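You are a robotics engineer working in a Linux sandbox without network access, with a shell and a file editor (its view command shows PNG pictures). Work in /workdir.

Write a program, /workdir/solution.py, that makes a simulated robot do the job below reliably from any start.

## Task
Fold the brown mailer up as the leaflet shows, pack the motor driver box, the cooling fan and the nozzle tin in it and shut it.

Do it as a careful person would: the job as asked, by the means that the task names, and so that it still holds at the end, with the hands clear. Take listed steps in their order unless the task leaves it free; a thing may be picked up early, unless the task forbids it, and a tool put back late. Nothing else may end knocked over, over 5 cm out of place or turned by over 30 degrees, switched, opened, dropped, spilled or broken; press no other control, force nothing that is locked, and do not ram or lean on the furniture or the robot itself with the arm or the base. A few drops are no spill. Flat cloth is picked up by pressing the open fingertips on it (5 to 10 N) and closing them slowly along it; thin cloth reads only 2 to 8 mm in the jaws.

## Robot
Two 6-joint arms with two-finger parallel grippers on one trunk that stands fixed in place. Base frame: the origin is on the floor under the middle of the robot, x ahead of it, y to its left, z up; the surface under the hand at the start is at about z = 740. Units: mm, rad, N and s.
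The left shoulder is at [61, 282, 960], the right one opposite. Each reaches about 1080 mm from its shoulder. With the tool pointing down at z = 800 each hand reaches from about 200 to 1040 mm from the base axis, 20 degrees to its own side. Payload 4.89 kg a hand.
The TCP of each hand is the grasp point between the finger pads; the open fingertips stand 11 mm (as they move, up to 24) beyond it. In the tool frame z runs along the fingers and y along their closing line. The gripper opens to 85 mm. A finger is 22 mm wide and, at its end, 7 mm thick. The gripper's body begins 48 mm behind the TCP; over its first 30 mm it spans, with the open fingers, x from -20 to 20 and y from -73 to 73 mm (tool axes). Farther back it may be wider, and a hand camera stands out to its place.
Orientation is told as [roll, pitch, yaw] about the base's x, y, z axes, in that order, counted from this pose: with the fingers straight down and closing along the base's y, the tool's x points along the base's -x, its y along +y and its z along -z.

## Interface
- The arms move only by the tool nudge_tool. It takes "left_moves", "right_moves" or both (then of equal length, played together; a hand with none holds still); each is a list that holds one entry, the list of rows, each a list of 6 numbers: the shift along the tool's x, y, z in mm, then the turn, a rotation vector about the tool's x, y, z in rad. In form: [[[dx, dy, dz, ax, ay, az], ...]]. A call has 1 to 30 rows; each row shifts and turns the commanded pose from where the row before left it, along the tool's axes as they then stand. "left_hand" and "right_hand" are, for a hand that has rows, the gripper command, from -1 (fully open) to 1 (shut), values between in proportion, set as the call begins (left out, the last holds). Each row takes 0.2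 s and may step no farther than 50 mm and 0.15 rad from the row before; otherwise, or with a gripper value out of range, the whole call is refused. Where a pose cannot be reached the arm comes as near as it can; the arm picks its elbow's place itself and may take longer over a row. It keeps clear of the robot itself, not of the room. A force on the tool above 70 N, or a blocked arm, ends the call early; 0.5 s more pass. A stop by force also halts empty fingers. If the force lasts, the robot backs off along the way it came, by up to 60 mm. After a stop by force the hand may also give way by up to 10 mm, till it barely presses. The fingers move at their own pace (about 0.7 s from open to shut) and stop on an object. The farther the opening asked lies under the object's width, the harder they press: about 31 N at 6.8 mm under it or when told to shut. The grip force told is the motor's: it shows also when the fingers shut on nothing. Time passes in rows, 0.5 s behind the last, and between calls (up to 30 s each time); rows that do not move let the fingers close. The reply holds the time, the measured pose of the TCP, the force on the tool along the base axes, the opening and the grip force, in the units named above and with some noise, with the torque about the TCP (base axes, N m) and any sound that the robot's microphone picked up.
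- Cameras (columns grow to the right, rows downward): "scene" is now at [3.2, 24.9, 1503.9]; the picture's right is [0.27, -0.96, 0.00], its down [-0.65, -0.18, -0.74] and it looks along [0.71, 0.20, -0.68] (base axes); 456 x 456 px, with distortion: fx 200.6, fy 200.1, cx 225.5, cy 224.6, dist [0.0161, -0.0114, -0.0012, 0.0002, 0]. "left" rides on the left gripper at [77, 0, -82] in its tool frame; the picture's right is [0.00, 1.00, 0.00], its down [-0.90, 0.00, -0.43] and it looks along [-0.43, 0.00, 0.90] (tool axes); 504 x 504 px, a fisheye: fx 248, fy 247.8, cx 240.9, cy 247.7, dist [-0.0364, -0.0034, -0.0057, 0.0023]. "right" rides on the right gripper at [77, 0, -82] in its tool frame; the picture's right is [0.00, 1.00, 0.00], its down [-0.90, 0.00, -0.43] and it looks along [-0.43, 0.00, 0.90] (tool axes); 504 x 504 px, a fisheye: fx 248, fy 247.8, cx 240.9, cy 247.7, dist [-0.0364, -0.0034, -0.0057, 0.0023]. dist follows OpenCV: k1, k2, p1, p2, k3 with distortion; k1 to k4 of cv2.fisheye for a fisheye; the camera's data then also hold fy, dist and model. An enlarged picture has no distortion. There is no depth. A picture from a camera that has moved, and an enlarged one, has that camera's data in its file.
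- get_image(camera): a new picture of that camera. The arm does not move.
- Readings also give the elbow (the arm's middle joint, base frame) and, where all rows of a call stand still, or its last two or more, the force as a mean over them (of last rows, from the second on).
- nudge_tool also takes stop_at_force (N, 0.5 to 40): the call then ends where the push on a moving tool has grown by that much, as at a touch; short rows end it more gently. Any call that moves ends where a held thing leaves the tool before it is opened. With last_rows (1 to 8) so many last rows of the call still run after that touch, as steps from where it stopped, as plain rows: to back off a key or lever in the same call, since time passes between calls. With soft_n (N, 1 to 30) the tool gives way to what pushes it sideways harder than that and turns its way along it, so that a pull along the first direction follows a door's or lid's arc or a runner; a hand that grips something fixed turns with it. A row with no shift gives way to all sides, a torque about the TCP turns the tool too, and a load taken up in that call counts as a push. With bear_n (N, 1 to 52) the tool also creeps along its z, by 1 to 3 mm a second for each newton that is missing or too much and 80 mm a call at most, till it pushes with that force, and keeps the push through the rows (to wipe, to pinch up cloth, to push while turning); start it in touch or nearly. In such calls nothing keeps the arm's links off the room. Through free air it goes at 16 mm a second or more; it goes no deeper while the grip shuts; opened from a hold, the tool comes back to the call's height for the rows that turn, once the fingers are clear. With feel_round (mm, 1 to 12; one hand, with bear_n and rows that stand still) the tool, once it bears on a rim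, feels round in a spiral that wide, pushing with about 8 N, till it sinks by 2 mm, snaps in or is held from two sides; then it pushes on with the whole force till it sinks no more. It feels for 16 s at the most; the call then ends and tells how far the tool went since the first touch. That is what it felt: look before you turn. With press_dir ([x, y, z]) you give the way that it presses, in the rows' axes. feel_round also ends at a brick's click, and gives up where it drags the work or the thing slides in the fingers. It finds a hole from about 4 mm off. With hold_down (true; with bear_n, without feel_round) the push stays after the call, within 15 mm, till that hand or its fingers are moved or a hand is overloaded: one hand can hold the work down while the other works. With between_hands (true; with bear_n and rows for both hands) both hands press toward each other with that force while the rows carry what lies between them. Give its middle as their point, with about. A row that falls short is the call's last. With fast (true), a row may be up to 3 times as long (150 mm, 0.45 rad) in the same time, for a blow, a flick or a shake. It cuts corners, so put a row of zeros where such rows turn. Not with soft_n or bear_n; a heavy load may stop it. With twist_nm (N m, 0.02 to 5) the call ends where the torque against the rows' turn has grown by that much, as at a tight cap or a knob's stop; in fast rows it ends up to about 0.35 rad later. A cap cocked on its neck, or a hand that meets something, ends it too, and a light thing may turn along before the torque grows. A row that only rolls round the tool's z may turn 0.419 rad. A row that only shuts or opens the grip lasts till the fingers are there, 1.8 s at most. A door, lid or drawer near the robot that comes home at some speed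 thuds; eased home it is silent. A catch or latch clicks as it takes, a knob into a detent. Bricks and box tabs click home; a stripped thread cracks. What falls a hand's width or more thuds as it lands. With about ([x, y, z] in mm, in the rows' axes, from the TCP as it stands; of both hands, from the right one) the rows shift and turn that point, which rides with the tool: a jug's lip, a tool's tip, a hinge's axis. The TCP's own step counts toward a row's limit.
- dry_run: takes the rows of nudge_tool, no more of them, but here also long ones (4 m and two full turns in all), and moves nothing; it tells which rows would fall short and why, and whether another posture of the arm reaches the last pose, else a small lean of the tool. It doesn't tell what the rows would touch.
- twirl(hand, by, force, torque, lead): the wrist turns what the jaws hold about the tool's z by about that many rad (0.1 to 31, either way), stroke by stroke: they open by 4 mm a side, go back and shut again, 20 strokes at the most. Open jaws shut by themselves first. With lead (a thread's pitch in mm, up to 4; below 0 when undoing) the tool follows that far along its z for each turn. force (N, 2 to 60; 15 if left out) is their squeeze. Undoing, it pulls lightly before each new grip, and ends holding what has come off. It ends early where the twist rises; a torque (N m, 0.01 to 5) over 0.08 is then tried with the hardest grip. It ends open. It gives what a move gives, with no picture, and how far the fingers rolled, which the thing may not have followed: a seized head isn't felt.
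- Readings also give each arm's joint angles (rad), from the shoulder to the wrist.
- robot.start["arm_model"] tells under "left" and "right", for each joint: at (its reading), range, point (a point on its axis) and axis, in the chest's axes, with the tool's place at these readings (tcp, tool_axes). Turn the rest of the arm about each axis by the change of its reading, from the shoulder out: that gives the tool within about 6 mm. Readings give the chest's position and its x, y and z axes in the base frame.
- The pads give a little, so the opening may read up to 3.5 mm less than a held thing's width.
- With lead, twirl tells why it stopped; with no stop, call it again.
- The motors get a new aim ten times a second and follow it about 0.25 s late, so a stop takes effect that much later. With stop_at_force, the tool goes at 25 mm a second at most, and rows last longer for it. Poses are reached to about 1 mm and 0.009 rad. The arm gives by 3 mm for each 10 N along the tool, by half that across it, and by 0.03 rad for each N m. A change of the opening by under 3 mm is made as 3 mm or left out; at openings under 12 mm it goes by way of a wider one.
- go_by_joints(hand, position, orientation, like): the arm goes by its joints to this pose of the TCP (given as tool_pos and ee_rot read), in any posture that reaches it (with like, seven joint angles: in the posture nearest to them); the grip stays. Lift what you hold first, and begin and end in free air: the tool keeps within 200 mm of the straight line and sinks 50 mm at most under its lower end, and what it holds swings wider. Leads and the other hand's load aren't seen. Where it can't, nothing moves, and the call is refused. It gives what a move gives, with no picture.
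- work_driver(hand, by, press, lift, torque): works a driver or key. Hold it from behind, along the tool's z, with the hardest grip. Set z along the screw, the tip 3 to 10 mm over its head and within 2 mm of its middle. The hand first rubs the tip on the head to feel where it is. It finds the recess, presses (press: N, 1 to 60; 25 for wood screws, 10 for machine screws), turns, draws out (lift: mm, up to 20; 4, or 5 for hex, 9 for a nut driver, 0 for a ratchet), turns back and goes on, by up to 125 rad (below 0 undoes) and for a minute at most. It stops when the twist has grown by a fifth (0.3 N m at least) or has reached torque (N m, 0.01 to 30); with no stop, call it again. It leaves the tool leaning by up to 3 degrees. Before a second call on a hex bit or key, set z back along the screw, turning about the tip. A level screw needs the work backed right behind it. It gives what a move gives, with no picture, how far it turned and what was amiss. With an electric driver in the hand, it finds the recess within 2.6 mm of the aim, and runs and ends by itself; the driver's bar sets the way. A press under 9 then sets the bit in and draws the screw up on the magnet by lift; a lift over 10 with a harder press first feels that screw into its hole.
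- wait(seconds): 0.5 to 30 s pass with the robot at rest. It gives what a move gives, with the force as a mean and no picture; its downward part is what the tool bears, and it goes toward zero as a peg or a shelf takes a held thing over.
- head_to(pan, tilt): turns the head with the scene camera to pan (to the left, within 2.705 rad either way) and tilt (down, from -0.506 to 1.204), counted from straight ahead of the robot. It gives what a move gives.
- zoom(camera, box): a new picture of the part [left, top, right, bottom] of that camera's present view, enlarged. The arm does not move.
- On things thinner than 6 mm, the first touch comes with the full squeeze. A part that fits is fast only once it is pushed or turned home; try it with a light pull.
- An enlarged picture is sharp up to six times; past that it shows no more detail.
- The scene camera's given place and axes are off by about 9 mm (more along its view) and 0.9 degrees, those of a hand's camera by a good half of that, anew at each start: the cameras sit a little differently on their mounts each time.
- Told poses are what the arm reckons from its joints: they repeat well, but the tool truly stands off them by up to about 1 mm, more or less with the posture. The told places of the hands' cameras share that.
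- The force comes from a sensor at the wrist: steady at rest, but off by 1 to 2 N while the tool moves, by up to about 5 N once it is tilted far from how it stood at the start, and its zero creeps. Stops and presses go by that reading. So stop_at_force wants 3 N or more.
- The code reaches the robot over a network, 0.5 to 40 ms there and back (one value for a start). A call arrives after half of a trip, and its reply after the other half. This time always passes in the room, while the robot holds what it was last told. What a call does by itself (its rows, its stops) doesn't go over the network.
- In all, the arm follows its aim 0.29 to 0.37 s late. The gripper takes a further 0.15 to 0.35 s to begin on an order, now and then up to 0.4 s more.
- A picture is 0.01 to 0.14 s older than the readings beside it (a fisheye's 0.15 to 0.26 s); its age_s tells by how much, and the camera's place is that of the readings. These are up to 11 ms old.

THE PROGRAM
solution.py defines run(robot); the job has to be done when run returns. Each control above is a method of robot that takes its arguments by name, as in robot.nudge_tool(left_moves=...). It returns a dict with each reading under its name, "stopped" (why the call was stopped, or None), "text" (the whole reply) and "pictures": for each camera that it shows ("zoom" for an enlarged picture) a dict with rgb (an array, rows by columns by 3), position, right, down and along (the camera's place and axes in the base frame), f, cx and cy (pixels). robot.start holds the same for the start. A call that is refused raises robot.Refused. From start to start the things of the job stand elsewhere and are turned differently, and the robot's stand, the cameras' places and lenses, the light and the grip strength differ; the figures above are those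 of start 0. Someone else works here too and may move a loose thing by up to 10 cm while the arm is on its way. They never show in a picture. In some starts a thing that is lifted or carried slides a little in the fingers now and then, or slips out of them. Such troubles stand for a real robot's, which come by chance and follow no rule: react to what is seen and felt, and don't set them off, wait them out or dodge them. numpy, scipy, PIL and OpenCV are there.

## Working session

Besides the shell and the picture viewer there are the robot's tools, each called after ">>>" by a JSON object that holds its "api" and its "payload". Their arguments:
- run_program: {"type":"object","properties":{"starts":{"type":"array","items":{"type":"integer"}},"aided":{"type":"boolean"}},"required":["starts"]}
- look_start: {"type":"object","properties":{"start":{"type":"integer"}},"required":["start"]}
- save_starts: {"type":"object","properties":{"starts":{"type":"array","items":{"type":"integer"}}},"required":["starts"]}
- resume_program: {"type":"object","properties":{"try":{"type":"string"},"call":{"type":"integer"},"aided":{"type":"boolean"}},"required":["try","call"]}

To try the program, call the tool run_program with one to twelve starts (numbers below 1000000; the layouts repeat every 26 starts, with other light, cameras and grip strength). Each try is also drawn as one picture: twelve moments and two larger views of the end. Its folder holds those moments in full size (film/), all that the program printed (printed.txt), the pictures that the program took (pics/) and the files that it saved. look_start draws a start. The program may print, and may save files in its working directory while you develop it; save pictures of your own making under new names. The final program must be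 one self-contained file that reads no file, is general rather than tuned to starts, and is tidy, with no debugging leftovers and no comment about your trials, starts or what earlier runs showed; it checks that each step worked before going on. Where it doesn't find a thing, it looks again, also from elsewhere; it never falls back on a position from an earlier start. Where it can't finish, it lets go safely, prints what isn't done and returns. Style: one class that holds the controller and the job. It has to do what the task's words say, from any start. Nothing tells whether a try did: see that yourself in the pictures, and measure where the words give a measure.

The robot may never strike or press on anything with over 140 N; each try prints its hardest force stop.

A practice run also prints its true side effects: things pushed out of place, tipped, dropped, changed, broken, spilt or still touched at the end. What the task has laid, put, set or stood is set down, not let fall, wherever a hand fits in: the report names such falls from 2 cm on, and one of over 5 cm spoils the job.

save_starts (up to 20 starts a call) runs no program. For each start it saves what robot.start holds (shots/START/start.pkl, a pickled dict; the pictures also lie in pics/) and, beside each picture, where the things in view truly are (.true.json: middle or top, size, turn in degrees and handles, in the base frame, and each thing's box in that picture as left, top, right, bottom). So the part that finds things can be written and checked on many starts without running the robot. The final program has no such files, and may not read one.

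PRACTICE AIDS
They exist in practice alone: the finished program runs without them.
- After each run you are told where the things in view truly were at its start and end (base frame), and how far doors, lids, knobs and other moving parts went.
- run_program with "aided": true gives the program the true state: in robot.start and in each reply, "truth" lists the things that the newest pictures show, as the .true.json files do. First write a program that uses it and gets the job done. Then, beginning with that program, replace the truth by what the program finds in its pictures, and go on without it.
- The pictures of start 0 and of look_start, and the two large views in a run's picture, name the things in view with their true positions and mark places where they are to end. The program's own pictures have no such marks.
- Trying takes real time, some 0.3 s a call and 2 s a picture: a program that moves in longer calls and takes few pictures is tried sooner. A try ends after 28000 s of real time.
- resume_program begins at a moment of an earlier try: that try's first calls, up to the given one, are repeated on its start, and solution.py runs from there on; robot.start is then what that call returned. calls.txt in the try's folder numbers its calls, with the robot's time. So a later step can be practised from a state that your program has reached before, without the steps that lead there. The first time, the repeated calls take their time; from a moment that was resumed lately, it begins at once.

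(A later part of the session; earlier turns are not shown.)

```bash
cd /workdir && cat dev/see.py dev/items.py dev/dbg.py
```

```text
class Seeing(Motion):
    @property
    def place(self):
        return vec(*self.origin[:2], self.yaw)

    def look(self, camera, centre=None, half=0):
        """A new picture; the scene camera's can be enlarged about a place."""
        if centre is None:
            picture = self.robot.get_image(camera=camera)["pictures"][camera]
        else:
            wide = {**self.wide, "frame": np.eye(3)}
            size = len(wide["rgb"])
            reach = int(np.clip(wide["f"] * half / ((centre - wide["position"]) @ wide["along"]), size / 12, size / 2 - 1))
            x, y = (int(value) for value in np.clip(pixels(wide, centre, self.mounts[camera]), reach, size - 1 - reach))
            picture = self.robot.zoom(camera=camera, box=[x - reach, y - reach, x + reach, y + reach])["pictures"]["zoom"]
        frame = np.eye(3) if camera == "scene" else self.pose(camera)[1]
        return {**picture, "rgb": picture["rgb"].astype(np.float32), "camera": camera, "frame": frame}

    def pause(self):
        self.reading = self.robot.wait(seconds=0.5)

    def look_at_mailer(self, half=300):
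        return self.look("scene", in_base(self.place, vec(0, 60, 30)), half)

    def rest_pose(self, side):
        heading, edge, end = self.table
        across = max((spin(heading).T @ self.origin)[1] - side * 330, end + 170)
        return spin(heading) @ vec(edge + 10, across, TABLE + 330), spin(heading) @ DOWN

    def rest(self, *sides):
        for side in sides:
            pos, rot = self.aim[HAND[side]]
            self.move({HAND[side]: [(vec(pos[0], pos[1], max(pos[2], TABLE + 230)), rot), self.rest_pose(side)]}, openings={HAND[side]: 85})

    def find_blank(self):
        """Looks for the flat blank with the head, which turns if need be."""
        pan, tilt = self.reading["head pan, tilt"]
        for aside in (0, 0.5, -0.5):
            if aside:
                self.reading = self.robot.head_to(pan=pan + aside, tilt=tilt)
            self.wide = self.look("scene")
            centre = vec(750 * math.cos(pan + aside), 750 * math.sin(pan + aside), TABLE)
            score, place = search_mailer(self.wide, self.mounts["scene"], {}, centre, 450, range(-180, 180, 5))
            if score > 0.5:
                self.origin, self.yaw = vec(*place[:2], TABLE), place[2]
                return
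        raise Setback("the mailer is not in sight")

    def own_fit(self, view):
        """The blank's pose as one picture alone has it."""
        mount = self.mounts[view["camera"]]
        place = search_mailer(view, mount, {}, self.origin, 70, self.yaw + np.arange(-6, 7, 3))[1]
        return fit([view], self.mounts, place, {})[0]

    def calibrate(self):
        """Finds how the cameras sit on their mounts from pictures of the flat blank, and returns these pictures."""
        views = [self.look_at_mailer()]
        for side, hand in HAND.items():
            middle = in_base(self.place, vec(0, 40, 0))
            dx, dy = middle[:2] - SHOULDER[side]
            bearing = math.degrees(math.atan2(dy, dx))
            reach = min(math.hypot(dx, dy), 800)
            for back, aside, height, roll in ((150, 0, 230, 0), (20, 110, 270, 70), (20, -110, 270, -70)):
                spot = vec(*SHOULDER[side], TABLE + height) + spin(bearing) @ vec(reach - back, aside, 0)
                self.move({hand: [(spot, spin(bearing + roll) @ DOWN)]})
                self.pause()
                views.append(self.look(hand))
            self.rest(side)
        views.append(self.look_at_mailer())
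        own = [self.own_fit(view) for view in views]
        if np.abs(own[0] - own[-1]).max() > 2:
            raise Setback("the mailer was moved")
        edges = [find_edges(view, self.mounts[view["camera"]], place, {}, 3) for view, place in zip(views, own)]
        place, mounts = np.median(own, 0), self.mounts
        for slack in (20, 4, 1):
            place, _, mounts, _ = solve(views, edges, mounts, place, {}, (), tuple(mounts), slack)
        place, _, mounts, count = fit(views, mounts, place, {}, (), tuple(mounts), (4, 3))
        if count < 400:
            raise Setback("the blank's outline is not clear")
        self.origin, self.yaw, self.mounts = vec(*place[:2], TABLE), place[2], mounts
        self.log(f'calibrated {count}')
        return views

    def map_table(self, views):
        self.spots = grid(self.origin, 800, 5)
        self.bare = bare_table(views, self.mounts, self.spots)
        self.table = table_frame(self.spots[self.bare > 0][:, :2])

    def overview(self):
        self.pause()
        return [self.look("left"), self.look("right")] + [self.look("scene", self.origin + (80, aside, 0), 380) for aside in (-300, 300)]

    def match(self, name, view, centre, half, step, lift=0.0):
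        mount = self.mounts[view["camera"]]
        return search_item(name, view, mount, grown(silhouette(view, mount, self.place, self.angles), 2), centre, half, step, lift)

    def find_items(self, names, views):
        """Notes where most pictures show each of these items."""
        for name in names:
            self.places.pop(name, None)
            found = [self.match(name, view, self.origin + (60, 0, 0), 620, 4) for view in views]
            found = [hit for hit in found if hit[0] > 0.5 and all(np.linalg.norm(hit[1] - other) > 35 for other, _ in self.places.values())]
            votes = [sum(other[0] - 0.5 for other in found if np.linalg.norm(hit[1] - other[1]) < 25) + hit[0] for hit in found]
            if found:
                self.places[name] = found[int(np.argmax(votes))][1:]

    def survey(self):
        self.move({hand: [(vec(*self.aim[hand][0][:2], TABLE + 390), self.aim[hand][1])] for hand in HAND.values()})
        self.find_blank()
        self.map_table(self.overview())
        self.rest(1, -1)
        views = self.calibrate() + self.overview()
        self.map_table(views)
        self.find_items(ITEMS, views[1:])

    def agreement(self, views, angles):
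        """How much more card than table the pictures show where the mailer would be."""
        return sum(float((view["evidence"] * silhouette(view, self.mounts[view["camera"]], self.place, angles)).sum()) for view in views)

    def locate(self, **expected):
        """Measures the mailer's pose and its creases; those named are searched widely about the given angles."""
        self.angles.update(expected)
        self.pause()
        views = [self.look_at_mailer(), self.look("left"), self.look("right")]
        for view in views:
            _, card, table = colours(view["rgb"])
            view["evidence"] = card.astype(np.float32) - table
        believed = self.place
        guess = search_mailer(views[0], self.mounts["scene"], self.angles, believed, 130, believed[2] + np.arange(-60, 61, 4))[1]
        if np.linalg.norm((guess - believed) * (1, 1, 2)) > 10:
            stayed, moved = (fit(views, self.mounts, place, self.angles) for place in (believed, guess))
            if moved[3] > 1.5 * stayed[3] + 20:
                self.origin, self.yaw = vec(*moved[0][:2], TABLE), moved[0][2]
        for name, angle in expected.items():
            trials = angle + np.arange(-100, 61, 4)
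            scores = [self.agreement(views, {**self.angles, name: trial}) - 1.5 * abs(trial - angle) for trial in trials]
            self.angles[name] = float(trials[np.argmax(scores)])
        free = [name for name, angle in self.angles.items() if abs(angle) > 3]
        place, angles, _, count = fit(views, self.mounts, self.place, self.angles, free)
        self.origin, self.yaw = vec(*place[:2], TABLE), place[2]
        self.angles.update({name: angles[name] for name in expected})
        self.report(views, count, expected)


def heading_of(rot):
    """The way a downward hand's camera faces."""
    return math.degrees(math.atan2(-rot[0, 1], rot[1, 1]))


def wrapped(degrees, period=360):
    return (degrees + period / 2) % period - period / 2


class Handling(Seeing):
    @staticmethod
    def nearer_side(spot):
        return min(HAND, key=lambda side: np.linalg.norm(spot[:2] - SHOULDER[side]))

    @staticmethod
    def grip_pose(name, spot, heading, lean, height=0.0, tilt=0.0):
        """Pose of a hand that holds an item whose underside is this high above a spot of the table."""
        frame = spin(heading) @ turn((1, 0, 0), tilt)
        rot = frame @ turn((0, -1, 0), lean) @ DOWN
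        pinch = vec(*spot[:2], TABLE + height) + frame[:, 2] * (12 + lean / 20)
        return pinch - rot[:, 2] * (tip_reach(ITEMS[name][1]) - 5.5), rot

    def grip_heading(self, name, wanted):
        """A heading near the wanted one at which the jaws fit the item and miss its neighbours."""
        spot, yaw = self.places[name]

        def cost(heading):
            fingers = [spot + sign * 45 * vec(-sin(heading), cos(heading)) for sign in (1, -1)]
            gaps = [np.linalg.norm(finger - other) for key, (other, _) in self.places.items() if key != name for finger in fingers]
            return abs(heading - wanted) + 10 * max(0, 58 - min(gaps + [99]))
        return min((wanted + wrapped(yaw + k - wanted) for k in range(0, 360, {DRIVER: 180, FAN: 90, TIN: 15}[name])), key=cost)

    def pick(self, name, side, wanted, lean):
        """Finds the item from close by, grips it and lifts it. Returns the hand's heading."""
        hand, width = HAND[side], ITEMS[name][1]
        height = 110
        for _ in range(6):
            spot, heading = self.places[name][0], self.grip_heading(name, wanted)
            above = self.grip_pose(name, spot, heading, lean, height)
            pos, rot = self.aim[hand]
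            level = max(pos[2], above[0][2])
            self.move({hand: [(vec(pos[0], pos[1], level), rot), (vec(*above[0][:2], level), above[1]), above]}, openings={hand: 76})
            self.pause()
            view = self.look(hand)
            score, seen, yaw = self.match(name, view, spot, 150, 2)
            score, seen, yaw = self.match(name, view, seen, 6, 1)
            self.log(f'{name} {score:.2f}', item=(name, seen, yaw))
            if score < 0.55:
                self.places.pop(name)
                raise Setback(f"the {name} is not where it was seen")
            self.places[name] = (seen, yaw)
            if height < 50 and np.linalg.norm(seen - spot) < 8 and abs(self.grip_heading(name, heading) - heading) < 12:
                break
            height = 40 if np.linalg.norm(seen - spot) < 30 else 110
        heading = self.grip_heading(name, heading)
        self.move({hand: [self.grip_pose(name, seen, heading, lean, 16)]}, 15)
        if self.move({hand: [self.grip_pose(name, seen, heading, lean)]}, 6, stop_at_force=12):
            raise Setback(f"the fingers met something beside the {name}")
        self.still(side, 1, width - 9)
        if not self.holds(name, side):
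            raise Setback(f"the {name} is not in the jaws")
        self.move({hand: [self.grip_pose(name, seen, heading, lean, 24)]}, 12, carrying=True)
        return heading

    def holds(self, name, side):
        return abs(self.reading[f"{HAND[side]}_gripper_width"] - ITEMS[name][1] + 1.5) < 4

    def set_down(self, name, side, spot, heading, lean, floor=0.0, tilt=0.0):
        """Lowers the held item till it touches; returns how much too early that came."""
        hand = HAND[side]
        self.move({hand: [self.grip_pose(name, spot, heading, lean, floor + 22, tilt)]}, 25, carrying=True)
        self.pause()
        self.move({hand: [self.grip_pose(name, spot, heading, lean, floor - 2.5, tilt)]}, 3, carrying=True, stop_at_force=4)
        early = self.pose(hand)[0][2] - self.grip_pose(name, spot, heading, lean, floor, tilt)[0][2]
        self.log(f'set {early:.1f} {str(self.reading["stopped"])[:60]}', side)
        if not self.holds(name, side):
            raise Setback(f"the {name} slipped out")
        return early

    def sweep(self, goal):
        """Poses through which the blank is dragged."""
        change = vec(*(goal[:2] - self.origin[:2]), wrapped(goal[2] - self.yaw))
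        count = max(1, math.ceil(max(np.linalg.norm(change[:2]) / 15, abs(change[2]) / 4)))
        return [self.place + change * k / count for k in range(count + 1)]

    def work_place(self):
        heading, edge, end = self.table
        return vec(*(spin(heading) @ vec(max(690, edge + 78), max(15, end + 540), 0))[:2], heading - 100)

    def in_the_way(self, spots):
        """Which of these spots the dragged blank or the folding hands may pass over."""
        goal = self.work_place()
        u, v = np.moveaxis((spots[..., :2] - goal[:2]) @ spin(goal[2])[:2, :2], -1, 0)
        hands = ((np.abs(u) < 320) & (v < 370)) | ((np.abs(u) < 410) & (np.abs(v) < 75))
        outlines = [np.c_[panel[3], np.zeros(len(panel[3]))] for panel in PANELS.values()]
        swept = grown(stencil([in_base(place, outline) - self.origin for place in self.sweep(goal) for outline in outlines], 900, 5), 13)
        row, column = np.moveaxis(np.clip(np.int32((spots[..., :2] - self.origin[:2]) / 5 + 180.5), 0, 360), -1, 0)
        return hands | (swept[row, column] > 0)

    def parking_spot(self, name, side):
        spots = self.spots[cv2.erode(self.bare, grown(np.pad([[1]], 12), 12)) > 0][:, :2]
        heading, _, end = self.table
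        good = ~self.in_the_way(spots) & (np.linalg.norm(spots - SHOULDER[side], axis=1) < 800)
        good &= spots @ (-sin(heading), cos(heading)) > end + 100
        for key, (other, _) in self.places.items():
            good &= (key == name) | (np.linalg.norm(spots - other, axis=1) > 105)
        if not good.any():
            raise Setback(f"there is no room for the {name}")
        return min(spots[good], key=lambda spot: np.linalg.norm(spot - self.places[name][0]))

    def clear_away(self, name):
        """Sets an item aside if it is in the way or hard to reach."""
        spot = self.places[name][0]
        side = self.nearer_side(spot)
        dx, dy = spot - SHOULDER[side]
        if math.hypot(dx, dy) < 830 and not self.in_the_way(spot):
            return
        lean = float(np.clip((math.hypot(dx, dy) - 820) / 5, 0, 28))
        heading = self.pick(name, side, math.degrees(math.atan2(dy, dx)), lean)
        spot, heading = self.parking_spot(name, side), self.work_place()[2] + 90
        self.set_down(name, side, spot, heading, lean)
        self.places[name] = (spot, heading)
        self.move({HAND[side]: [self.aim[HAND[side]]] * 4 + [self.grip_pose(name, spot, heading, lean, 110)]}, openings={HAND[side]: 70})
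        self.log(f'parked {name}', item=(name, spot, heading))

    def drag(self):
        """Slides the blank, by one outer wall under the open fingertips, to where both hands reach all of it."""
        def pressing(place, height):
            return in_base(place, vec(wall, 0, 2 * HALF + tip_reach(85) + height)), spin(place[2] + flip) @ DOWN

        def awkwardness(choice):
            spots = np.array([in_base(place, vec(choice[1], 0, 0))[:2] for place in places])
            overhang = self.table[1] + 55 - (spots @ (cos(self.table[0]), sin(self.table[0]))).min()
            return np.linalg.norm(spots - SHOULDER[choice[0]], axis=1).max() + 10 * max(0, overhang)
        for _ in range(8):
            places = self.sweep(self.work_place())
            if np.linalg.norm((places[-1] - places[0]) * (1, 0.6, 4)) < 8:
                return
            side, wall = min(((side, wall) for side in HAND for wall in (-123, 123)), key=awkwardness)
            hand, middle = HAND[side], places[len(places) // 2]
            self.rest(-side)
            dx, dy = middle[:2] - SHOULDER[side]
            flip = 0 if abs(wrapped(middle[2] - math.degrees(math.atan2(dy, dx)))) < 90 else 180
            self.move({hand: [pressing(places[0], 150)]}, openings={hand: 85})
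            self.locate()
            places = self.sweep(self.work_place())
            self.move({hand: [pressing(places[0], 15), (*pressing(places[0], -3), 6)]})
            self.bear(side, vec(0, 0, -1), 16, rows=5)
            depth = self.aim[hand][0][2] - pressing(places[0], 0)[0][2]
            start = pressing(places[0], depth)[0]
            extra = min(0.45, 25 / (abs(places[-1][2] - self.yaw) + 1))
            path = [(pos + 0.1 * (pos - start), spin(extra * (place[2] - self.yaw)) @ rot) for place in places for pos, rot in [pressing(place, depth)]]
            self.move({hand: path + path[-1:]})
            self.origin, self.yaw = vec(*places[-1][:2], TABLE), places[-1][2]
            self.log('dragged', side)
            self.let_go(side, 200)
            self.locate()
        raise Setback("the blank does not follow the fingers")

    def stow(self, name):
        """Takes an item from the table and sets it on the tray's floor."""
        u, v, lean, tilt = {DRIVER: (-14, 3.5, 0, 0), FAN: (22, 27, 10, 6), TIN: (19, -24.5, 0, 4)}[name]
        side = self.nearer_side(self.places[name][0])
        hand = HAND[side]
        taken = self.pick(name, side, self.yaw + 90, lean)
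        origin = self.places[name][0]
        self.locate()
        spot, heading = in_base(self.place, vec(u, v, 0)), self.yaw + 90
        beside = in_base(self.place, vec(side * 215, 0, 0))
        over = in_base(self.place, vec(u * 0.5, v * 0.8, 0))
        self.move({hand: [self.grip_pose(name, beside, heading, lean, 50), self.grip_pose(name, beside * 0.8 + spot * 0.2, heading, lean, 86),
                          self.grip_pose(name, over, heading, lean, 86, -tilt)]}, 30, carrying=True)
        self.move({hand: [self.grip_pose(name, spot, heading, lean, 45, -tilt)]}, 15, carrying=True)
        floor = 2 * HALF + ITEMS[name][1] / 2 * sin(tilt)
        early = self.set_down(name, side, spot, heading, lean, floor, -tilt)
        self.move({hand: [self.aim[hand]] * 4}, openings={hand: ITEMS[name][1] + 5})
        self.log(f'opened {name}', side, item=(name, spot[:2], heading))
        self.places.pop(name)
        self.move({hand: [(*self.grip_pose(name, spot, heading, lean, 26, -tilt), 10)]})
        if name == DRIVER:
            self.go(side, [((side * 18, 3.5, 34), attitude())] * 3 + [((side * 31, 3.5, 30), attitude(), 8), ((side * 31, 3.5, 8), attitude(), 8),
                           ((side * -9, 3.5, 8), attitude(), 5), ((side * 0, 3.5, 12), attitude())], 0)
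            self.log('pushed', side, item=(name, in_base(self.place, vec(-46, 3.5, 0))[:2], heading))
        self.move({hand: [self.grip_pose(name, over, heading, lean, 110), self.grip_pose(name, beside, heading, lean, 130)]})

np.set_printoptions(precision=1, suppress=True, linewidth=220)
TN={'front wall':'front','back wall':'back','lid':'lid','tuck flap':'tuck'}
for _h in ('left','right'):
    for _a,_b in (('front ear','front_ear'),('back ear','back_ear'),('lid wing','wing'),('outer wall','outer'),('wall top','top'),('inner wall','inner')): TN[f'{_h} {_a}']=f'{_h}_{_b}'
ab=lambda n:''.join(w[0] for w in n.split('_')) if '_' in n else n
class Spy:
    """wraps the robot: counts calls, keeps the newest truth"""
    def __init__(s,robot): s.r=robot; s.start=robot.start; s.Refused=robot.Refused; s.n=0; s.T={}; s.note(robot.start)
    def note(s,r):
        if r.get('truth') is not None:
            s.fresh={t['name'].replace('brown mailer ',''):t for t in r['truth']}; s.T.update(s.fresh)
        for l in r.get('text','').split('\n'):
            if any(w in l for w in ('heard','short of','fell short','leant','out of reach')): print('  >>',s.n,l[:200])
        return r
    def __getattr__(s,k):
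        def f(**a):
            s.n+=1; return s.note(getattr(s.r,k)(**a))
        return f
class Dbg:
    shown={}
    def true_angles(s): return {TN[n]:t['now'] for n,t in s.robot.fresh.items() if n in TN}
    def true_pose(s):
        from scipy.optimize import least_squares
        T=s.robot.T; F=s.robot.fresh; m=T['brown mailer']
        P={'front wall':(0,-56.5),'back wall':(0,56.5),'left outer wall':(-88.3,0),'right outer wall':(88.3,0)}
        pairs=[((0,0),m['centre'][:2])]+[(P[n],F[n]['pivot'][:2]) for n in P if n in F]
        for h,sd in (('left',-1),('right',1)):
            n=h+' inner wall'
            if n in F and abs(F[n]['centre'][2]-741.4)<1.5 and abs(F[n]['now'])<3: pairs+=[((sd*198.1,0),F[n]['centre'][:2]),((sd*224.4,0),F[n]['handles'][0][:2]),((sd*164.1,0),F[n]['pivot'][:2])]
        def res(x): return np.r_[np.concatenate([x[:2]+spin(x[2])[:2,:2]@vec(*a)-b for a,b in pairs]),x[2]-m['yaw']]
        return least_squares(res,vec(*m['centre'][:2],m['yaw'])).x
    def use_truth(s):
        x=s.true_pose(); s.origin=vec(x[0],x[1],TABLE); s.yaw=x[2]
    saved=[]
    def report(s,views,count,expected):
        import pickle
        if not hasattr(s.robot,'fresh'): print('loc',s.robot.n,s.place,count,{k:round(s.angles[k]) for k in expected}); return
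        x=s.true_pose(); d=(spin(s.yaw).T@(vec(x[0],x[1],TABLE)-s.origin))[:2]; A={TN[n]:t['now'] for n,t in s.robot.T.items() if n in TN}
        print(f"loc #{s.robot.n} n{count} err{np.r_[d,x[2]-s.yaw]} "+' '.join(f"{ab(k)}={A[k]:.0f}({s.angles.get(k,0)-A[k]:+.0f})" for k in A if k in expected))
        import copy
        s.saved.append(copy.deepcopy(dict(views=[{k:(np.uint8(w) if k=='rgb' else w) for k,w in v.items() if k!='evidence'} for v in views],true=x,A=A,mounts=s.mounts,expected=expected,est=s.place,angles=dict(s.angles),n=s.robot.n,state={k:getattr(s,k) for k in ('origin','yaw','angles','mounts','opening','aim','table','places','clicks')})))
        pickle.dump(s.saved,open('locs.pkl','wb'))
    quiet=()
    def log(s,tag,side=None,finger=0,item=None):
        if s.quiet is True or any(q in tag for q in s.quiet): return
        out=f"{tag} #{s.robot.n} t{s.reading['time_s']:.0f}"
        if side: out+=f" tip{s.tip(side,finger)} F{s.force(side)} w{s.reading[HAND[side]+'_gripper_width']:.0f}/{s.reading[HAND[side]+'_gripper_force']:.0f}"
        if hasattr(s.robot,'fresh'):
            if item:
                t=s.robot.T.get(item[0]); print(out,t and f"err{spin(s.yaw)[:2,:2].T@(vec(*t['centre'][:2])-item[1])} {wrapped(t['yaw']-item[2],90):.0f} z{t['centre'][2]:.0f}"); return
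            x=s.true_pose(); d=(spin(s.yaw).T@(vec(x[0],x[1],TABLE)-s.origin))[:2]
            out+=f" off{np.r_[d,x[2]-s.yaw]} "+('tilt%d '%s.robot.T['brown mailer']['tilt'] if s.robot.T['brown mailer']['tilt'] else '')+' '.join(f'{ab(n)}={a:.0f}' for n,a in sorted(s.true_angles().items()) if abs(a)>1.5 and abs(a-s.shown.get(n,999))>1.4)
            s.shown.update({n:a for n,a in s.true_angles().items() if abs(a-s.shown.get(n,999))>1.4})
        print(out)
    def snap(s,c=(0,20,60),half=200):
        if not hasattr(s,'_cam'): s._cam=s.robot.start.get('pictures',{}).get('scene') or s.robot.get_image(camera='scene')['pictures']['scene']
        cam=s._cam; q=s.origin+spin(s.yaw)@vec(*c)-cam['position']; z=q@cam['along']
        x=cam['cx']+cam['f']*(q@cam['right'])/z; y=cam['cy']+cam['f']*(q@cam['down'])/z; h=cam['f']*half/z
        s.robot.zoom(camera='scene',box=[int(x-h),int(y-h),int(x+h),int(y+h)])
    def restore(s,state):
        for k,v in state.items(): setattr(s,k,v)
        s.wide=s.look('scene')
```

```bash
cd /workdir && cat dev/vis.py dev/vis2.py; cat dev/e11.py dev/e12.py dev/e15.py dev/e16.py dev/st.py; cat /tmp/t.py; cat dev/geo.py
```

```text
def pixels(view, points, mount):
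    """Where base-frame points show in a picture, given the correction of the camera's mount."""
    frame = view["frame"]
    rays = (points - view["position"]) @ frame
    rays = rays @ Rotation.from_rotvec(np.radians(mount[3:])).as_matrix() + mount[:3]
    x, y, z = np.moveaxis(rays @ frame.T @ np.array([view["right"], view["down"], view["along"]]).T, -1, 0)
    k = view.get("dist")
    if view.get("model") == "fisheye":
        radius = np.hypot(x, y) + 1e-9
        angle = np.arctan2(radius, z)
        angle = np.where(angle < 1.25, angle * np.polyval([*k[::-1], 1], angle ** 2), angle)
        x, y = x * angle / radius, y * angle / radius
    else:
        x, y = x / np.maximum(z, 1), y / np.maximum(z, 1)
        if k is not None:
            square = np.minimum(x * x + y * y, 3)
            gain = 1 + k[0] * square + k[1] * square ** 2 + k[4] * square ** 3
            x, y = (x * gain + 2 * k[2] * x * y + k[3] * (square + 2 * x * x),
                    y * gain + 2 * k[3] * x * y + k[2] * (square + 2 * y * y))
    return np.clip(np.stack([view["f"] * x + view["cx"], view.get("fy", view["f"]) * y + view["cy"]], -1), -3000, 3000)


def sample(image, places):
    places = places.astype(np.float32)
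    return cv2.remap(image, places[..., 0], places[..., 1], cv2.INTER_LINEAR)


def colours(rgb):
    """Warmth of each pixel, and which pixels look like card and which like the table."""
    red, green, blue = np.moveaxis(rgb.astype(np.float32), -1, 0)
    total = red + green + blue + 20
    warmth = (1.3 * red + 0.7 * green - 2 * blue) / total
    card = (warmth > 0.025) & (green - blue > 0.3 * (red - blue)) & (green < 1.04 * red)
    table = (warmth < -0.055) & (total > 65)
    return warmth, card, table


def make_rims():
    """Points along the panels' outlines: the panel's number, both faces, and a neighbour that gives the direction."""
    numbers, points = [], []
    for number, (name, (_, _, _, outline)) in enumerate(PANELS.items()):
        for a, b in zip(np.array(outline), np.roll(outline, -1, 0)):
            length = np.linalg.norm(b - a)
            for along in np.linspace(5, length - 5, int(length / 7)) if length > 14 else ():
                u, v = a + (b - a) * along / length
                if "inner" not in name or abs(u) < 230 or not 15 < abs(v) < 45:
                    numbers.append(number)
                    points.append([(u, v, 0), (u, v, 2 * HALF), (*((u, v) + (b - a) / length), 0)])
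    return np.array(numbers), np.array(points)


RIMS = make_rims()


def in_base(pose, points):
    return points @ spin(pose[2]).T + (pose[0], pose[1], TABLE)


def silhouette(view, mount, pose, angles):
    mask = np.zeros(view["rgb"].shape[:2], np.uint8)
    for name, (rot, shift) in fold(angles).items():
        outline = np.array(PANELS[name][3])
        outline = np.linspace(outline, np.roll(outline, -1, 0), 4, endpoint=False, axis=1).reshape(-1, 2)
        faces = np.array([np.c_[outline, np.full(len(outline), z)] for z in (0, HALF, 2 * HALF)])
        for face in pixels(view, in_base(pose, faces @ rot.T + shift), mount):
            cv2.fillPoly(mask, [np.int32(face * 8)], 1, shift=3)
    return mask


def find_edges(view, mount, pose, angles, reach):
    """Outline points that stand against the table: panel, flat place, normal in the picture and place seen."""
    panel, rims = RIMS
    rots, shifts = map(np.array, zip(*fold(angles).values()))
    placed = np.einsum("nij,nkj->nki", rots[panel], rims) + shifts[panel, None]
    under, over, ahead = np.moveaxis(pixels(view, in_base(pose, placed), mount), 1, 0)
    scale = np.linalg.norm(ahead - under, axis=1) + 1e-6
    normal = (ahead - under)[:, ::-1] * (1, -1) / scale[:, None]
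    normal = np.concatenate([normal, -normal])
    panel, rims, under, over, scale = (np.concatenate([a, a]) for a in (panel, rims, under, over, scale))
    upper = ((over - under) * normal).sum(1) > 0
    points, seen = np.where(upper[:, None], rims[:, 1], rims[:, 0]), np.where(upper[:, None], over, under)
    mask = silhouette(view, mount, pose, angles)
    free = ~sample(mask, seen[:, None] + normal[:, None] * vec(2.5, 4, 6)[:, None]).any(1) & (scale > 0.25)
    offsets = np.arange(-reach - 3, reach + 3.1, 0.5)
    line = seen[:, None] + normal[:, None] * offsets[:, None]
    across = normal[:, None, ::-1] * (1, -1)
    warmth, card, table = colours(sum(sample(view["rgb"], line + k * across) for k in (-1.5, 0, 1.5)) / 3)
    drop = warmth[:, 2:-10] + warmth[:, 4:-8] - warmth[:, 8:-4] - warmth[:, 10:-2]
    best = np.argmax(drop * (card[:, :-12] & table[:, 12:]), 1)
    rows, middle = np.arange(len(best)), np.clip(best, 1, drop.shape[1] - 2)
    before, peak, after = (drop[rows, middle + k] for k in (-1, 0, 1))
    good = (best == middle) & (peak >= before) & (peak > after) & (peak > 0.1) & free
    offset = offsets[middle + 6] + 0.25 * (before - after) / np.minimum(before - 2 * peak + after, -1e-6)
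    return panel[good], points[good], normal[good], (seen + normal * offset[:, None])[good]


def solve(views, edges, mounts, pose, angles, free=(), adjust=(), slack=1.0):
    """Fits the mailer's pose, the free crease angles and the mounts to adjust to outline points in the pictures."""
    def unpack(x):
        mount = dict(zip(adjust, x[3 + len(free):].reshape(-1, 6)))
        return x[:3], {**angles, **dict(zip(free, x[3:]))}, {**mounts, **mount}

    def misses(x):
        now, bent, mount = unpack(x)
        rots, shifts = map(np.array, zip(*fold(bent).values()))
        gaps = []
        for view, (panel, points, normal, seen) in zip(views, edges):
            points = np.einsum("nij,nj->ni", rots[panel], points) + shifts[panel]
            gaps.append(((pixels(view, in_base(now, points), mount[view["camera"]]) - seen) * normal).sum(1))
        return np.concatenate(gaps + [(x - prior) / spread])
    prior = np.r_[pose, [angles.get(name, 0.0) for name in free], np.zeros(6 * len(adjust))]
    spread = np.r_[8 * slack, 8 * slack, 3 * slack, np.full(len(free), 4 * slack), np.tile([8, 8, 8, 1, 1, 1], len(adjust))]
    x = np.concatenate([prior[:3 + len(free)]] + [mounts[name] for name in adjust])
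    x = least_squares(misses, x, loss="cauchy", f_scale=slack, x_scale=spread, max_nfev=30).x
    return (*unpack(x), int((np.abs(misses(x)[:-len(x)]) < 1.2).sum()))


def fit(views, mounts, pose, angles, free=(), adjust=(), reaches=(8, 4, 3)):
    for reach in reaches:
        edges = [find_edges(view, mounts[view["camera"]], pose, angles, reach) for view in views]
        pose, angles, mounts, count = solve(views, edges, mounts, pose, angles, free, adjust, reach / 4)
    return pose, angles, mounts, count


def grid(centre, half, step, height=0.0):
    """Points of a level square above the table: rows along x, columns along y."""
    axis = np.arange(-half, half + step / 2, step)
    x, y = np.meshgrid(centre[0] + axis, centre[1] + axis, indexing="ij")
    return np.dstack([x, y, np.full_like(x, TABLE + height)])


def stencil(outlines, half, step):
    """Mask, on a grid about the origin, of what these outlines cover."""
    mask = np.zeros((2 * round(half / step) + 1,) * 2, np.uint8)
    for outline in outlines:
        cv2.fillPoly(mask, [np.int32((np.array(outline)[:, 1::-1] / step + len(mask) // 2) * 8 + 0.5)], 1, shift=3)
    return mask


def grown(mask, cells):
    return cv2.dilate(mask.astype(np.uint8), cv2.getStructuringElement(cv2.MORPH_ELLIPSE, (2 * cells + 1,) * 2))


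def cast(points, eye, height=0.0):
    """Where points seem to lie on a level plane, seen from the eye."""
    return eye + (points - eye) * ((eye[2] - TABLE - height) / (eye[2] - points[..., 2:]))


def search_mailer(view, mount, angles, centre, half, yaws):
    """Coarse pose of the mailer: where its outline covers most card and has most table round it."""
    step = 5.0
    points = grid(centre, half + 420, step)
    _, card, table = colours(sample(view["rgb"], pixels(view, points, mount)))
    evidence = card.astype(np.float32) - table
    placed = fold(angles)
    corners = [np.c_[panel[3], np.full(len(panel[3]), HALF)] @ placed[name][0].T + placed[name][1] for name, panel in PANELS.items()]
    best = (-np.inf, None)
    for yaw in yaws:
        shape = stencil([cast(in_base((*centre[:2], yaw), c), view["position"]) - (*centre[:2], 0) for c in corners], 420, step)
        pattern = 2.0 * shape - grown(shape, 6)
        scores = cv2.matchTemplate(evidence, pattern.astype(np.float32), cv2.TM_CCORR) / np.abs(pattern).sum()
        row, column = np.unravel_index(np.argmax(scores), scores.shape)
        if scores[row, column] > best[0]:
            best = (scores[row, column], vec(*points[row + 84, column + 84, :2], yaw))
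    return best


def bare_table(views, mounts, points):
    """Which points of the table's plane show as bare table in some picture."""
    bare = np.zeros(points.shape[:2], np.uint8)
    for view in views:
        table = colours(sample(view["rgb"], pixels(view, points, mounts[view["camera"]])))[2]
        bare |= cv2.morphologyEx(table.astype(np.uint8), cv2.MORPH_OPEN, np.ones((3, 3)))
    return bare


def table_frame(places):
    """The table's heading, its front edge along that heading and its right end across it, from places on it."""
    def rise(values):
        counts = np.bincount(np.int32((values + 2000) / 5), minlength=800)
        steps = np.convolve(counts, [1, 1, 1, 1, -1, -1, -1, -1], "same")
        return steps.max(), 5.0 * np.argmax(steps) - 2000
    heading = max(np.arange(-70, 70.1, 1), key=lambda a: rise(places @ (cos(a), sin(a)))[0])
    depth, across = (places @ spin(heading)[:2, :2]).T
    edge = rise(depth)[1]
    return heading, edge, rise(across[(depth > edge) & (depth < edge + 300)])[1]


def disc(radius):
    return np.array([(radius * cos(a), radius * sin(a), 0) for a in range(0, 360, 15)])


def oblong(left, right, near, far):
    return np.array([(left, near, 0), (right, near, 0), (right, far, 0), (left, far, 0)], float)


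# Turn after which an item looks the same, then its outline and markings, each with redness and warmth beside the table's.
LOOKS = {
    DRIVER: (360, [(oblong(-41, 41, -25, 25), (-0.5, -0.7)), (oblong(-38, 38, -22, 4), (0.6, 0.6)), (oblong(-35, 35, 11, 18), (0.2, 0))]),
    FAN: (90, [(oblong(-25, 25, -25, 25), (-1.0, 0.4)), (disc(10.5), (1.0, 0.6))]),
    TIN: (1, [(disc(22.5), (0.9, 2.2))]),
}


def search_item(name, view, mount, mailer, centre, half, step, lift=0.0):
    """Best match of an item's looks near a place, with the mailer masked out: score, middle and heading."""
    def mean(image, weights, area):
        return cv2.matchTemplate(image.astype(np.float32), weights.astype(np.float32), cv2.TM_CCORR) / area.sum()
    period, patches = LOOKS[name]
    top, margin, middle = ITEMS[name][2] + lift, 64, vec(*centre[:2], TABLE)
    points = grid(centre, half + margin, step, top)
    places = pixels(view, points, mount)
    blur = 0.4 * step * view["f"] / np.linalg.norm(middle - view["position"])
    rgb = sample(cv2.GaussianBlur(view["rgb"], (0, 0), blur), places)
    warmth, card, table = colours(rgb)
    own = grown((sample(mailer, places) > 0) & card & (warmth < 0.45), math.ceil(3 / step)) > 0
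    bare = table & ~own
    if bare.sum() < 50:
        return 0.0, middle[:2], 0.0
    values = np.dstack([np.log(rgb[..., 0] + 10), 3 * warmth])
    local = cv2.blur(np.dstack([values * bare[..., None], bare]), (round(130 / step),) * 2)
    values = (values - (local[..., :2] + 1e-3 * np.median(values[bare], 0)) / (local[..., 2:] + 1e-3)) * ~own[..., None]
    best = (0.0, middle[:2], 0.0)
    for yaw in np.arange(0, period, 3 * step):
        rim = patches[0][0] @ spin(yaw).T + middle
        seen = np.concatenate([cast(rim + (0, 0, z), view["position"], top) for z in (lift + 4, top)]) - middle
        shape = stencil([cv2.convexHull(seen[:, :2].astype(np.float32))[:, 0]], margin, step)
        pattern = shape[..., None] * vec(*patches[0][1])
        for mark, looks in patches[1:]:
            pattern[stencil([mark @ spin(yaw).T], margin, step) > 0] = looks
        window = grown(shape, round(12 / step))
        ring = window - grown(shape, math.ceil(4 / step))
        power = (mean((values ** 2).sum(2), window, window) + 0.01) * (pattern ** 2).sum() / window.sum()
        scores = mean(values, pattern, window) / np.sqrt(power) * np.minimum(1, mean(table | own, ring, ring) / 0.85) ** 2
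        row, column = np.unravel_index(np.argmax(scores), scores.shape)
        if scores[row, column] > best[0]:
            best = (float(scores[row, column]), points[row + len(shape) // 2, column + len(shape) // 2, :2], yaw)
    return best
class Job(Shutting,Dbg):
    def relid(s):
        s.locate(); s.lid=s.angles.get('lid',s.lid)
def seq(j):
        j.relid(); j.brace(-1); j.go(1,[((200,120,250),attitude(0,30,30))]); j.crease_tuck(1); j.snap(half=170)
        j.relid(); j.go(1,[((210,40,220),attitude(0,60,10))]); j.fold_wing(1); j.snap(half=170)
        j.let_go(-1,60); j.go(-1,[((220,60,200),attitude(0,50,10))]); j.go(1,[((150,-15,130),attitude(0,60,0))]); j.relid(); j.brace(1)
        j.fold_wing(-1); j.snap(half=170); j.relid()
def run(robot):
    j=Job(Spy(robot)); j.robot.get_image(camera='scene'); j.use_truth(); j.opening={'left':0,'right':0}
    try:
        seq(j)
    except Setback as e:
        print('SETBACK',str(e)[:200]); j.log('end'); j.snap()
class Job(Shutting,Dbg):
    def relid(s):
        s.locate(); s.lid=s.angles.get('lid',s.lid)
def seq(j):
        j.relid(); j.go(-1,[((190,40,260),attitude(30,50,20)),((80,40,300),attitude(70,10,0))])
        j.shut_lid(-1); j.let_go(1,60); j.go(1,[((220,0,150),attitude())]); j.go(-1,[((220,0,150),attitude())]); j.log('clear'); j.reading=j.robot.wait(seconds=10); j.log('later'); j.snap(half=130)
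def run(robot):
    j=Job(Spy(robot)); j.robot.get_image(camera='scene'); j.use_truth(); j.opening={'left':36,'right':0}
    try:
        p,r=j.aim['right']; j.aim['right']=(p-vec(0,0,9),r)
        seq(j)
    except Setback as e:
        print('SETBACK',str(e)[:200]); j.log('end'); j.snap()
class Job(Shutting,Dbg):
    quiet=('set ','parked','seen','pressing','held','edge','under','carried','138','140','110','lid up','over','free','block','motor','cooling','nozzle','let go','curled','rest','foot')
def run(robot):
    j=Job(Spy(robot))
    try:
        j.survey()
        for n in ITEMS: j.clear_away(n)
        j.rest(1,-1); j.drag(); j.log('START')
        j.build(); j.let_go(-1,80); j.rest(1,-1); j.locate(); j.snap(); j.log('BUILT'); j.quiet=()
        for n in ITEMS: j.stow(n); j.snap(half=150)
        j.rest(1,-1); j.locate(); j.snap(half=150)
    except Setback as e:
        print('SETBACK',str(e)[:300]); j.log('end'); j.snap()
array=np.array
STATE={'origin': array([697.224169,  81.0474  , 740.      ]), 'yaw': np.float64(-97.1654317649747), 'angles': {'right_wing': np.float64(22.73463133181455), 'left_back_ear': np.float64(-22.933690586655164), 'right_back_ear': np.float64(90.33990827275807), 'lid': np.float64(-23.83457526057176), 'back': np.float64(76.1017570417884), 'front': np.float64(81.95328148356916), 'left_front_ear': np.float64(-40.40790933879925), 'right_front_ear': np.float64(85.77299212364126)}, 'mounts': {'scene': array([ 0.25196 ,  6.31406 ,  9.553754, -0.761093,  0.555838,  1.160901]), 'left': array([-1.312424,  1.16449 ,  3.992549, -0.18675 , -0.117429, -0.486864]), 'right': array([ 2.212477,  0.074805,  3.169588, -0.063691,  0.675484, -0.486448])}}
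class Job(Shutting,Dbg):
    quiet=('edge','curled','rest','peeled')
def seq(j):
    j.straighten_front(1); j.roll_side(1); j.lock_side(1,True)
def run(robot):
    j=Job(Spy(robot)); j.restore(STATE); j.opening={'left':0,'right':0}; j.table=(0,575,-465)
    try:
        seq(j); j.snap(half=150)
    except Setback as e:
        print('SETBACK',str(e)[:300]); j.log('end'); j.snap()
# st.py run n : python source of the job's state at the locate that ended with call n
import sys,pickle,numpy as np
l=[l for l in pickle.load(open(f'/workdir/runs/{sys.argv[1]}/locs.pkl','rb')) if l['n']==int(sys.argv[2])][0]
st=l.get('state') or dict(origin=np.r_[l['est'][:2],740],yaw=l['est'][2],angles=l['angles'],mounts=l['mounts'])
np.set_printoptions(precision=6); print('array=np.array\nSTATE='+repr(st).replace('dtype=float32','dtype=np.float32'))
import sys
exec(open('/workdir/dev/geo.py').read())
for f in ('vis','vis2','see','items','fold','lid'): exec(open(f'/workdir/dev/{f}.py').read())
class J(Shutting):
    def log(s,tag,*a,**k): print(tag,s.robot.n,end='; ')
    def snap(s,**k): pass
    def locate(s,**e): s.angles.update(e)
j=J(Fake()); j.origin=vec(703,90,TABLE); j.yaw=-100
j.go(-1,[((220,0,150),attitude())],0); j.go(1,[((220,0,150),attitude())],0)
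exec(sys.argv[1])
"""offline checks: hand point cloud vs panels, Fake robot with IK"""
import sys; sys.path.insert(0,'/workdir/dev')
exec(open('/workdir/dev/core.py').read())
from arm import arms
from functools import lru_cache
np.set_printoptions(precision=1,suppress=True,linewidth=200)
def box(x,y,z,h=3.):
    g=[np.linspace(a,b,max(2,int(abs(b-a)/h)+2)) for a,b in (x,y,z)]
    P=np.stack(np.meshgrid(*g,indexing='ij'),-1); m=np.zeros(P.shape[:3],bool)
    m[[0,-1]]=1; m[:,[0,-1]]=1; m[:,:,[0,-1]]=1; return P[m]
def link(a,b,r,hx):
    a,b=vec(*a),vec(*b); L=np.linalg.norm(b-a); d=(b-a)/L; P=box((-hx,hx),(-r,r),(-r*.7,L+r*.7),4)
    return np.c_[P[:,0],a+np.outer(P[:,2],d)+np.outer(P[:,1],(d[1],-d[0]))]
def cyl(r,z0,z1): return np.array([(r*cos(a),r*sin(a),z) for a in range(0,360,10) for z in np.arange(z0,z1,6)])
@lru_cache(None)
def cloud(w):
    """tool frame, origin TCP"""
    t=tip_reach(w); h=w/2; q=0.8*(1-w/85); P={}
    pad=box((-11,11),(h,h+6.5),(t-37.5,t),2); ex=np.abs(pad[:,0])-6; ez=pad[:,2]-(t-5); k=(ex>0)&(ez>0)&(np.hypot(ex,ez)>5.3); pad=pad[~k]
    kn=(30.6+31.5*np.cos(q)+6.1*np.sin(q),-138.4+54.9+31.5*np.sin(q)-6.1*np.cos(q))
    half={'pad':pad,'backing':box((-7.5,7.5),(h+6.5,h+13),(t-42,t-7)),'follower':link((h+8,t-44),(h+25,t-51),5,13.5),
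          'knuckle':np.r_[link((h+25,t-51),kn,6,10),link((30.6,-83.5),kn,7,10)],'link':link((13.2,-77.5),(h+7.5,t-44.5),5,19.5)}
    for n,p in half.items(): P[n]=np.r_[p,p*(1,-1,1)]
    P['body']=np.r_[box((-19.5,19.5),(-37,37),(-90,-62),4),cyl(37.5,-170,-85),cyl(42,-290,-170)]
    P['box']=box((-55,-30),(-20,20),(-132,-92),5); P['camera']=np.r_[box((63,102),(-20,20),(-121,-80),5),box((30,70),(-8,8),(-125,-105),5)]
    return P
def polydist(Q,O):
    O=np.array(O,float); d=np.full(len(Q),1e9); ins=np.zeros(len(Q),bool)
    for a,b in zip(O,np.roll(O,-1,0)):
        e=b-a; L=e@e
        if L<1e-9: continue
        t=np.clip((Q-a)@e/L,0,1); d=np.minimum(d,np.linalg.norm(Q-a-np.outer(t,e),axis=1))
        if e[1]: ins^=((a[1]>Q[:,1])!=(b[1]>Q[:,1]))&(Q[:,0]<a[0]+(Q[:,1]-a[1])*e[0]/e[1])
    return np.where(ins,0,d)
def hand_pts(side,point,att,w,finger=0):
    m=Motion.__new__(Motion); m.origin=vec(0,0,0); m.yaw=0
    p,R=m.path(side,[(point,att)],w,finger)[0][:2]
    return {n:p+P@R.T for n,P in cloud(w).items()}
ab=lambda n:''.join(w[0] for w in n.split('_')) if '_' in n else n
def clear(side,point,att,w,angles,finger=0,lim=8,other=None,skip=('base',)):
    H=hand_pts(side,point,att,w,finger); F=fold(angles); out=[]
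    for n,(R,t) in F.items():
        if n in skip: continue
        res=[]
        for k,P in H.items():
            Q=(P-t)@R; dz=np.abs(Q[:,2]-HALF)-HALF; m=dz<lim
            if m.any():
                d=np.hypot(polydist(Q[m,:2],PANELS[n][3]),np.maximum(dz[m],0)).min()
                if d<lim: res.append(f'{k}{d:.0f}')
        if res: out.append(f'{ab(n)}:'+','.join(res))
    res=[f'{k}{P[:,2].min():.0f}' for k,P in H.items() if P[:,2].min()<lim]
    if res: out.append('TABLE:'+','.join(res))
    if other is not None:
        from scipy.spatial import cKDTree
        T=cKDTree(np.concatenate(list(hand_pts(*other).values())))
        d,k=min((T.query(P)[0].min(),k) for k,P in H.items()); out.append(f'other:{k}{d:.0f}')
    return ' '.join(out)
class Fake:
    class Refused(Exception): pass
    def __init__(s,verbose=True):
        import pickle
        s.A=arms(); s.start=pickle.load(open('/workdir/shots/0/start.pkl','rb')); s.r={k:v for k,v in s.start.items() if k!='pictures'}; s.r['stopped']=None; s.r['text']=''
        s.q={h:np.array(s.start[h+'_joint angles']) for h in s.A}; s.n=0; s.verbose=verbose
        s.P={h:(np.array(s.start[h+'_tool_pos']),Rotation.from_euler('xyz',s.start[h+'_ee_rot']).as_matrix()@DOWN) for h in s.A}
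    def nudge_tool(s,**a):
        s.n+=1
        for h in s.A:
            if h+'_moves' not in a: continue
            rows=a[h+'_moves'][0]; p,R=s.P[h]; jump=0; bad=0; low=1e9; w2=9
            for r in rows:
                assert np.linalg.norm(r[:3])<=50 and np.linalg.norm(r[3:])<=0.15
                p=p+R@vec(*r[:3]); R=R@Rotation.from_rotvec(r[3:]).as_matrix()
                q,ok=s.A[h].ik(p,R,s.q[h]); jump=max(jump,np.abs(q-s.q[h]).max()); bad+=not ok; s.q[h]=q
                J=s.A[h].fk(q)[2][3:]; low=min([low]+[z-TABLE for x,y,z in J if x>540]); w2=min(w2,abs(np.sin(q[5])))
            s.P[h]=(p,R)
            if h+'_hand' in a: s.r[h+'_gripper_width']=(1-a[h+'_hand'])*42.5
            s.r[h+'_tool_pos']=list(p); s.r[h+'_ee_rot']=list(Rotation.from_matrix(R@DOWN).as_euler('xyz'))
            if bad or jump>0.3 or low<95 or w2<0.3 or abs(q[6])>2.9: print(f'  !! call {s.n} {h} bad{bad} jump{jump:.2f} low{low:.0f} sinw2 {w2:.2f} q',np.degrees(q).round())
        s.r['time_s']+=len(rows)*0.2+0.5
        return dict(s.r)
    def __getattr__(s,k): return lambda **a: dict(s.r)
```

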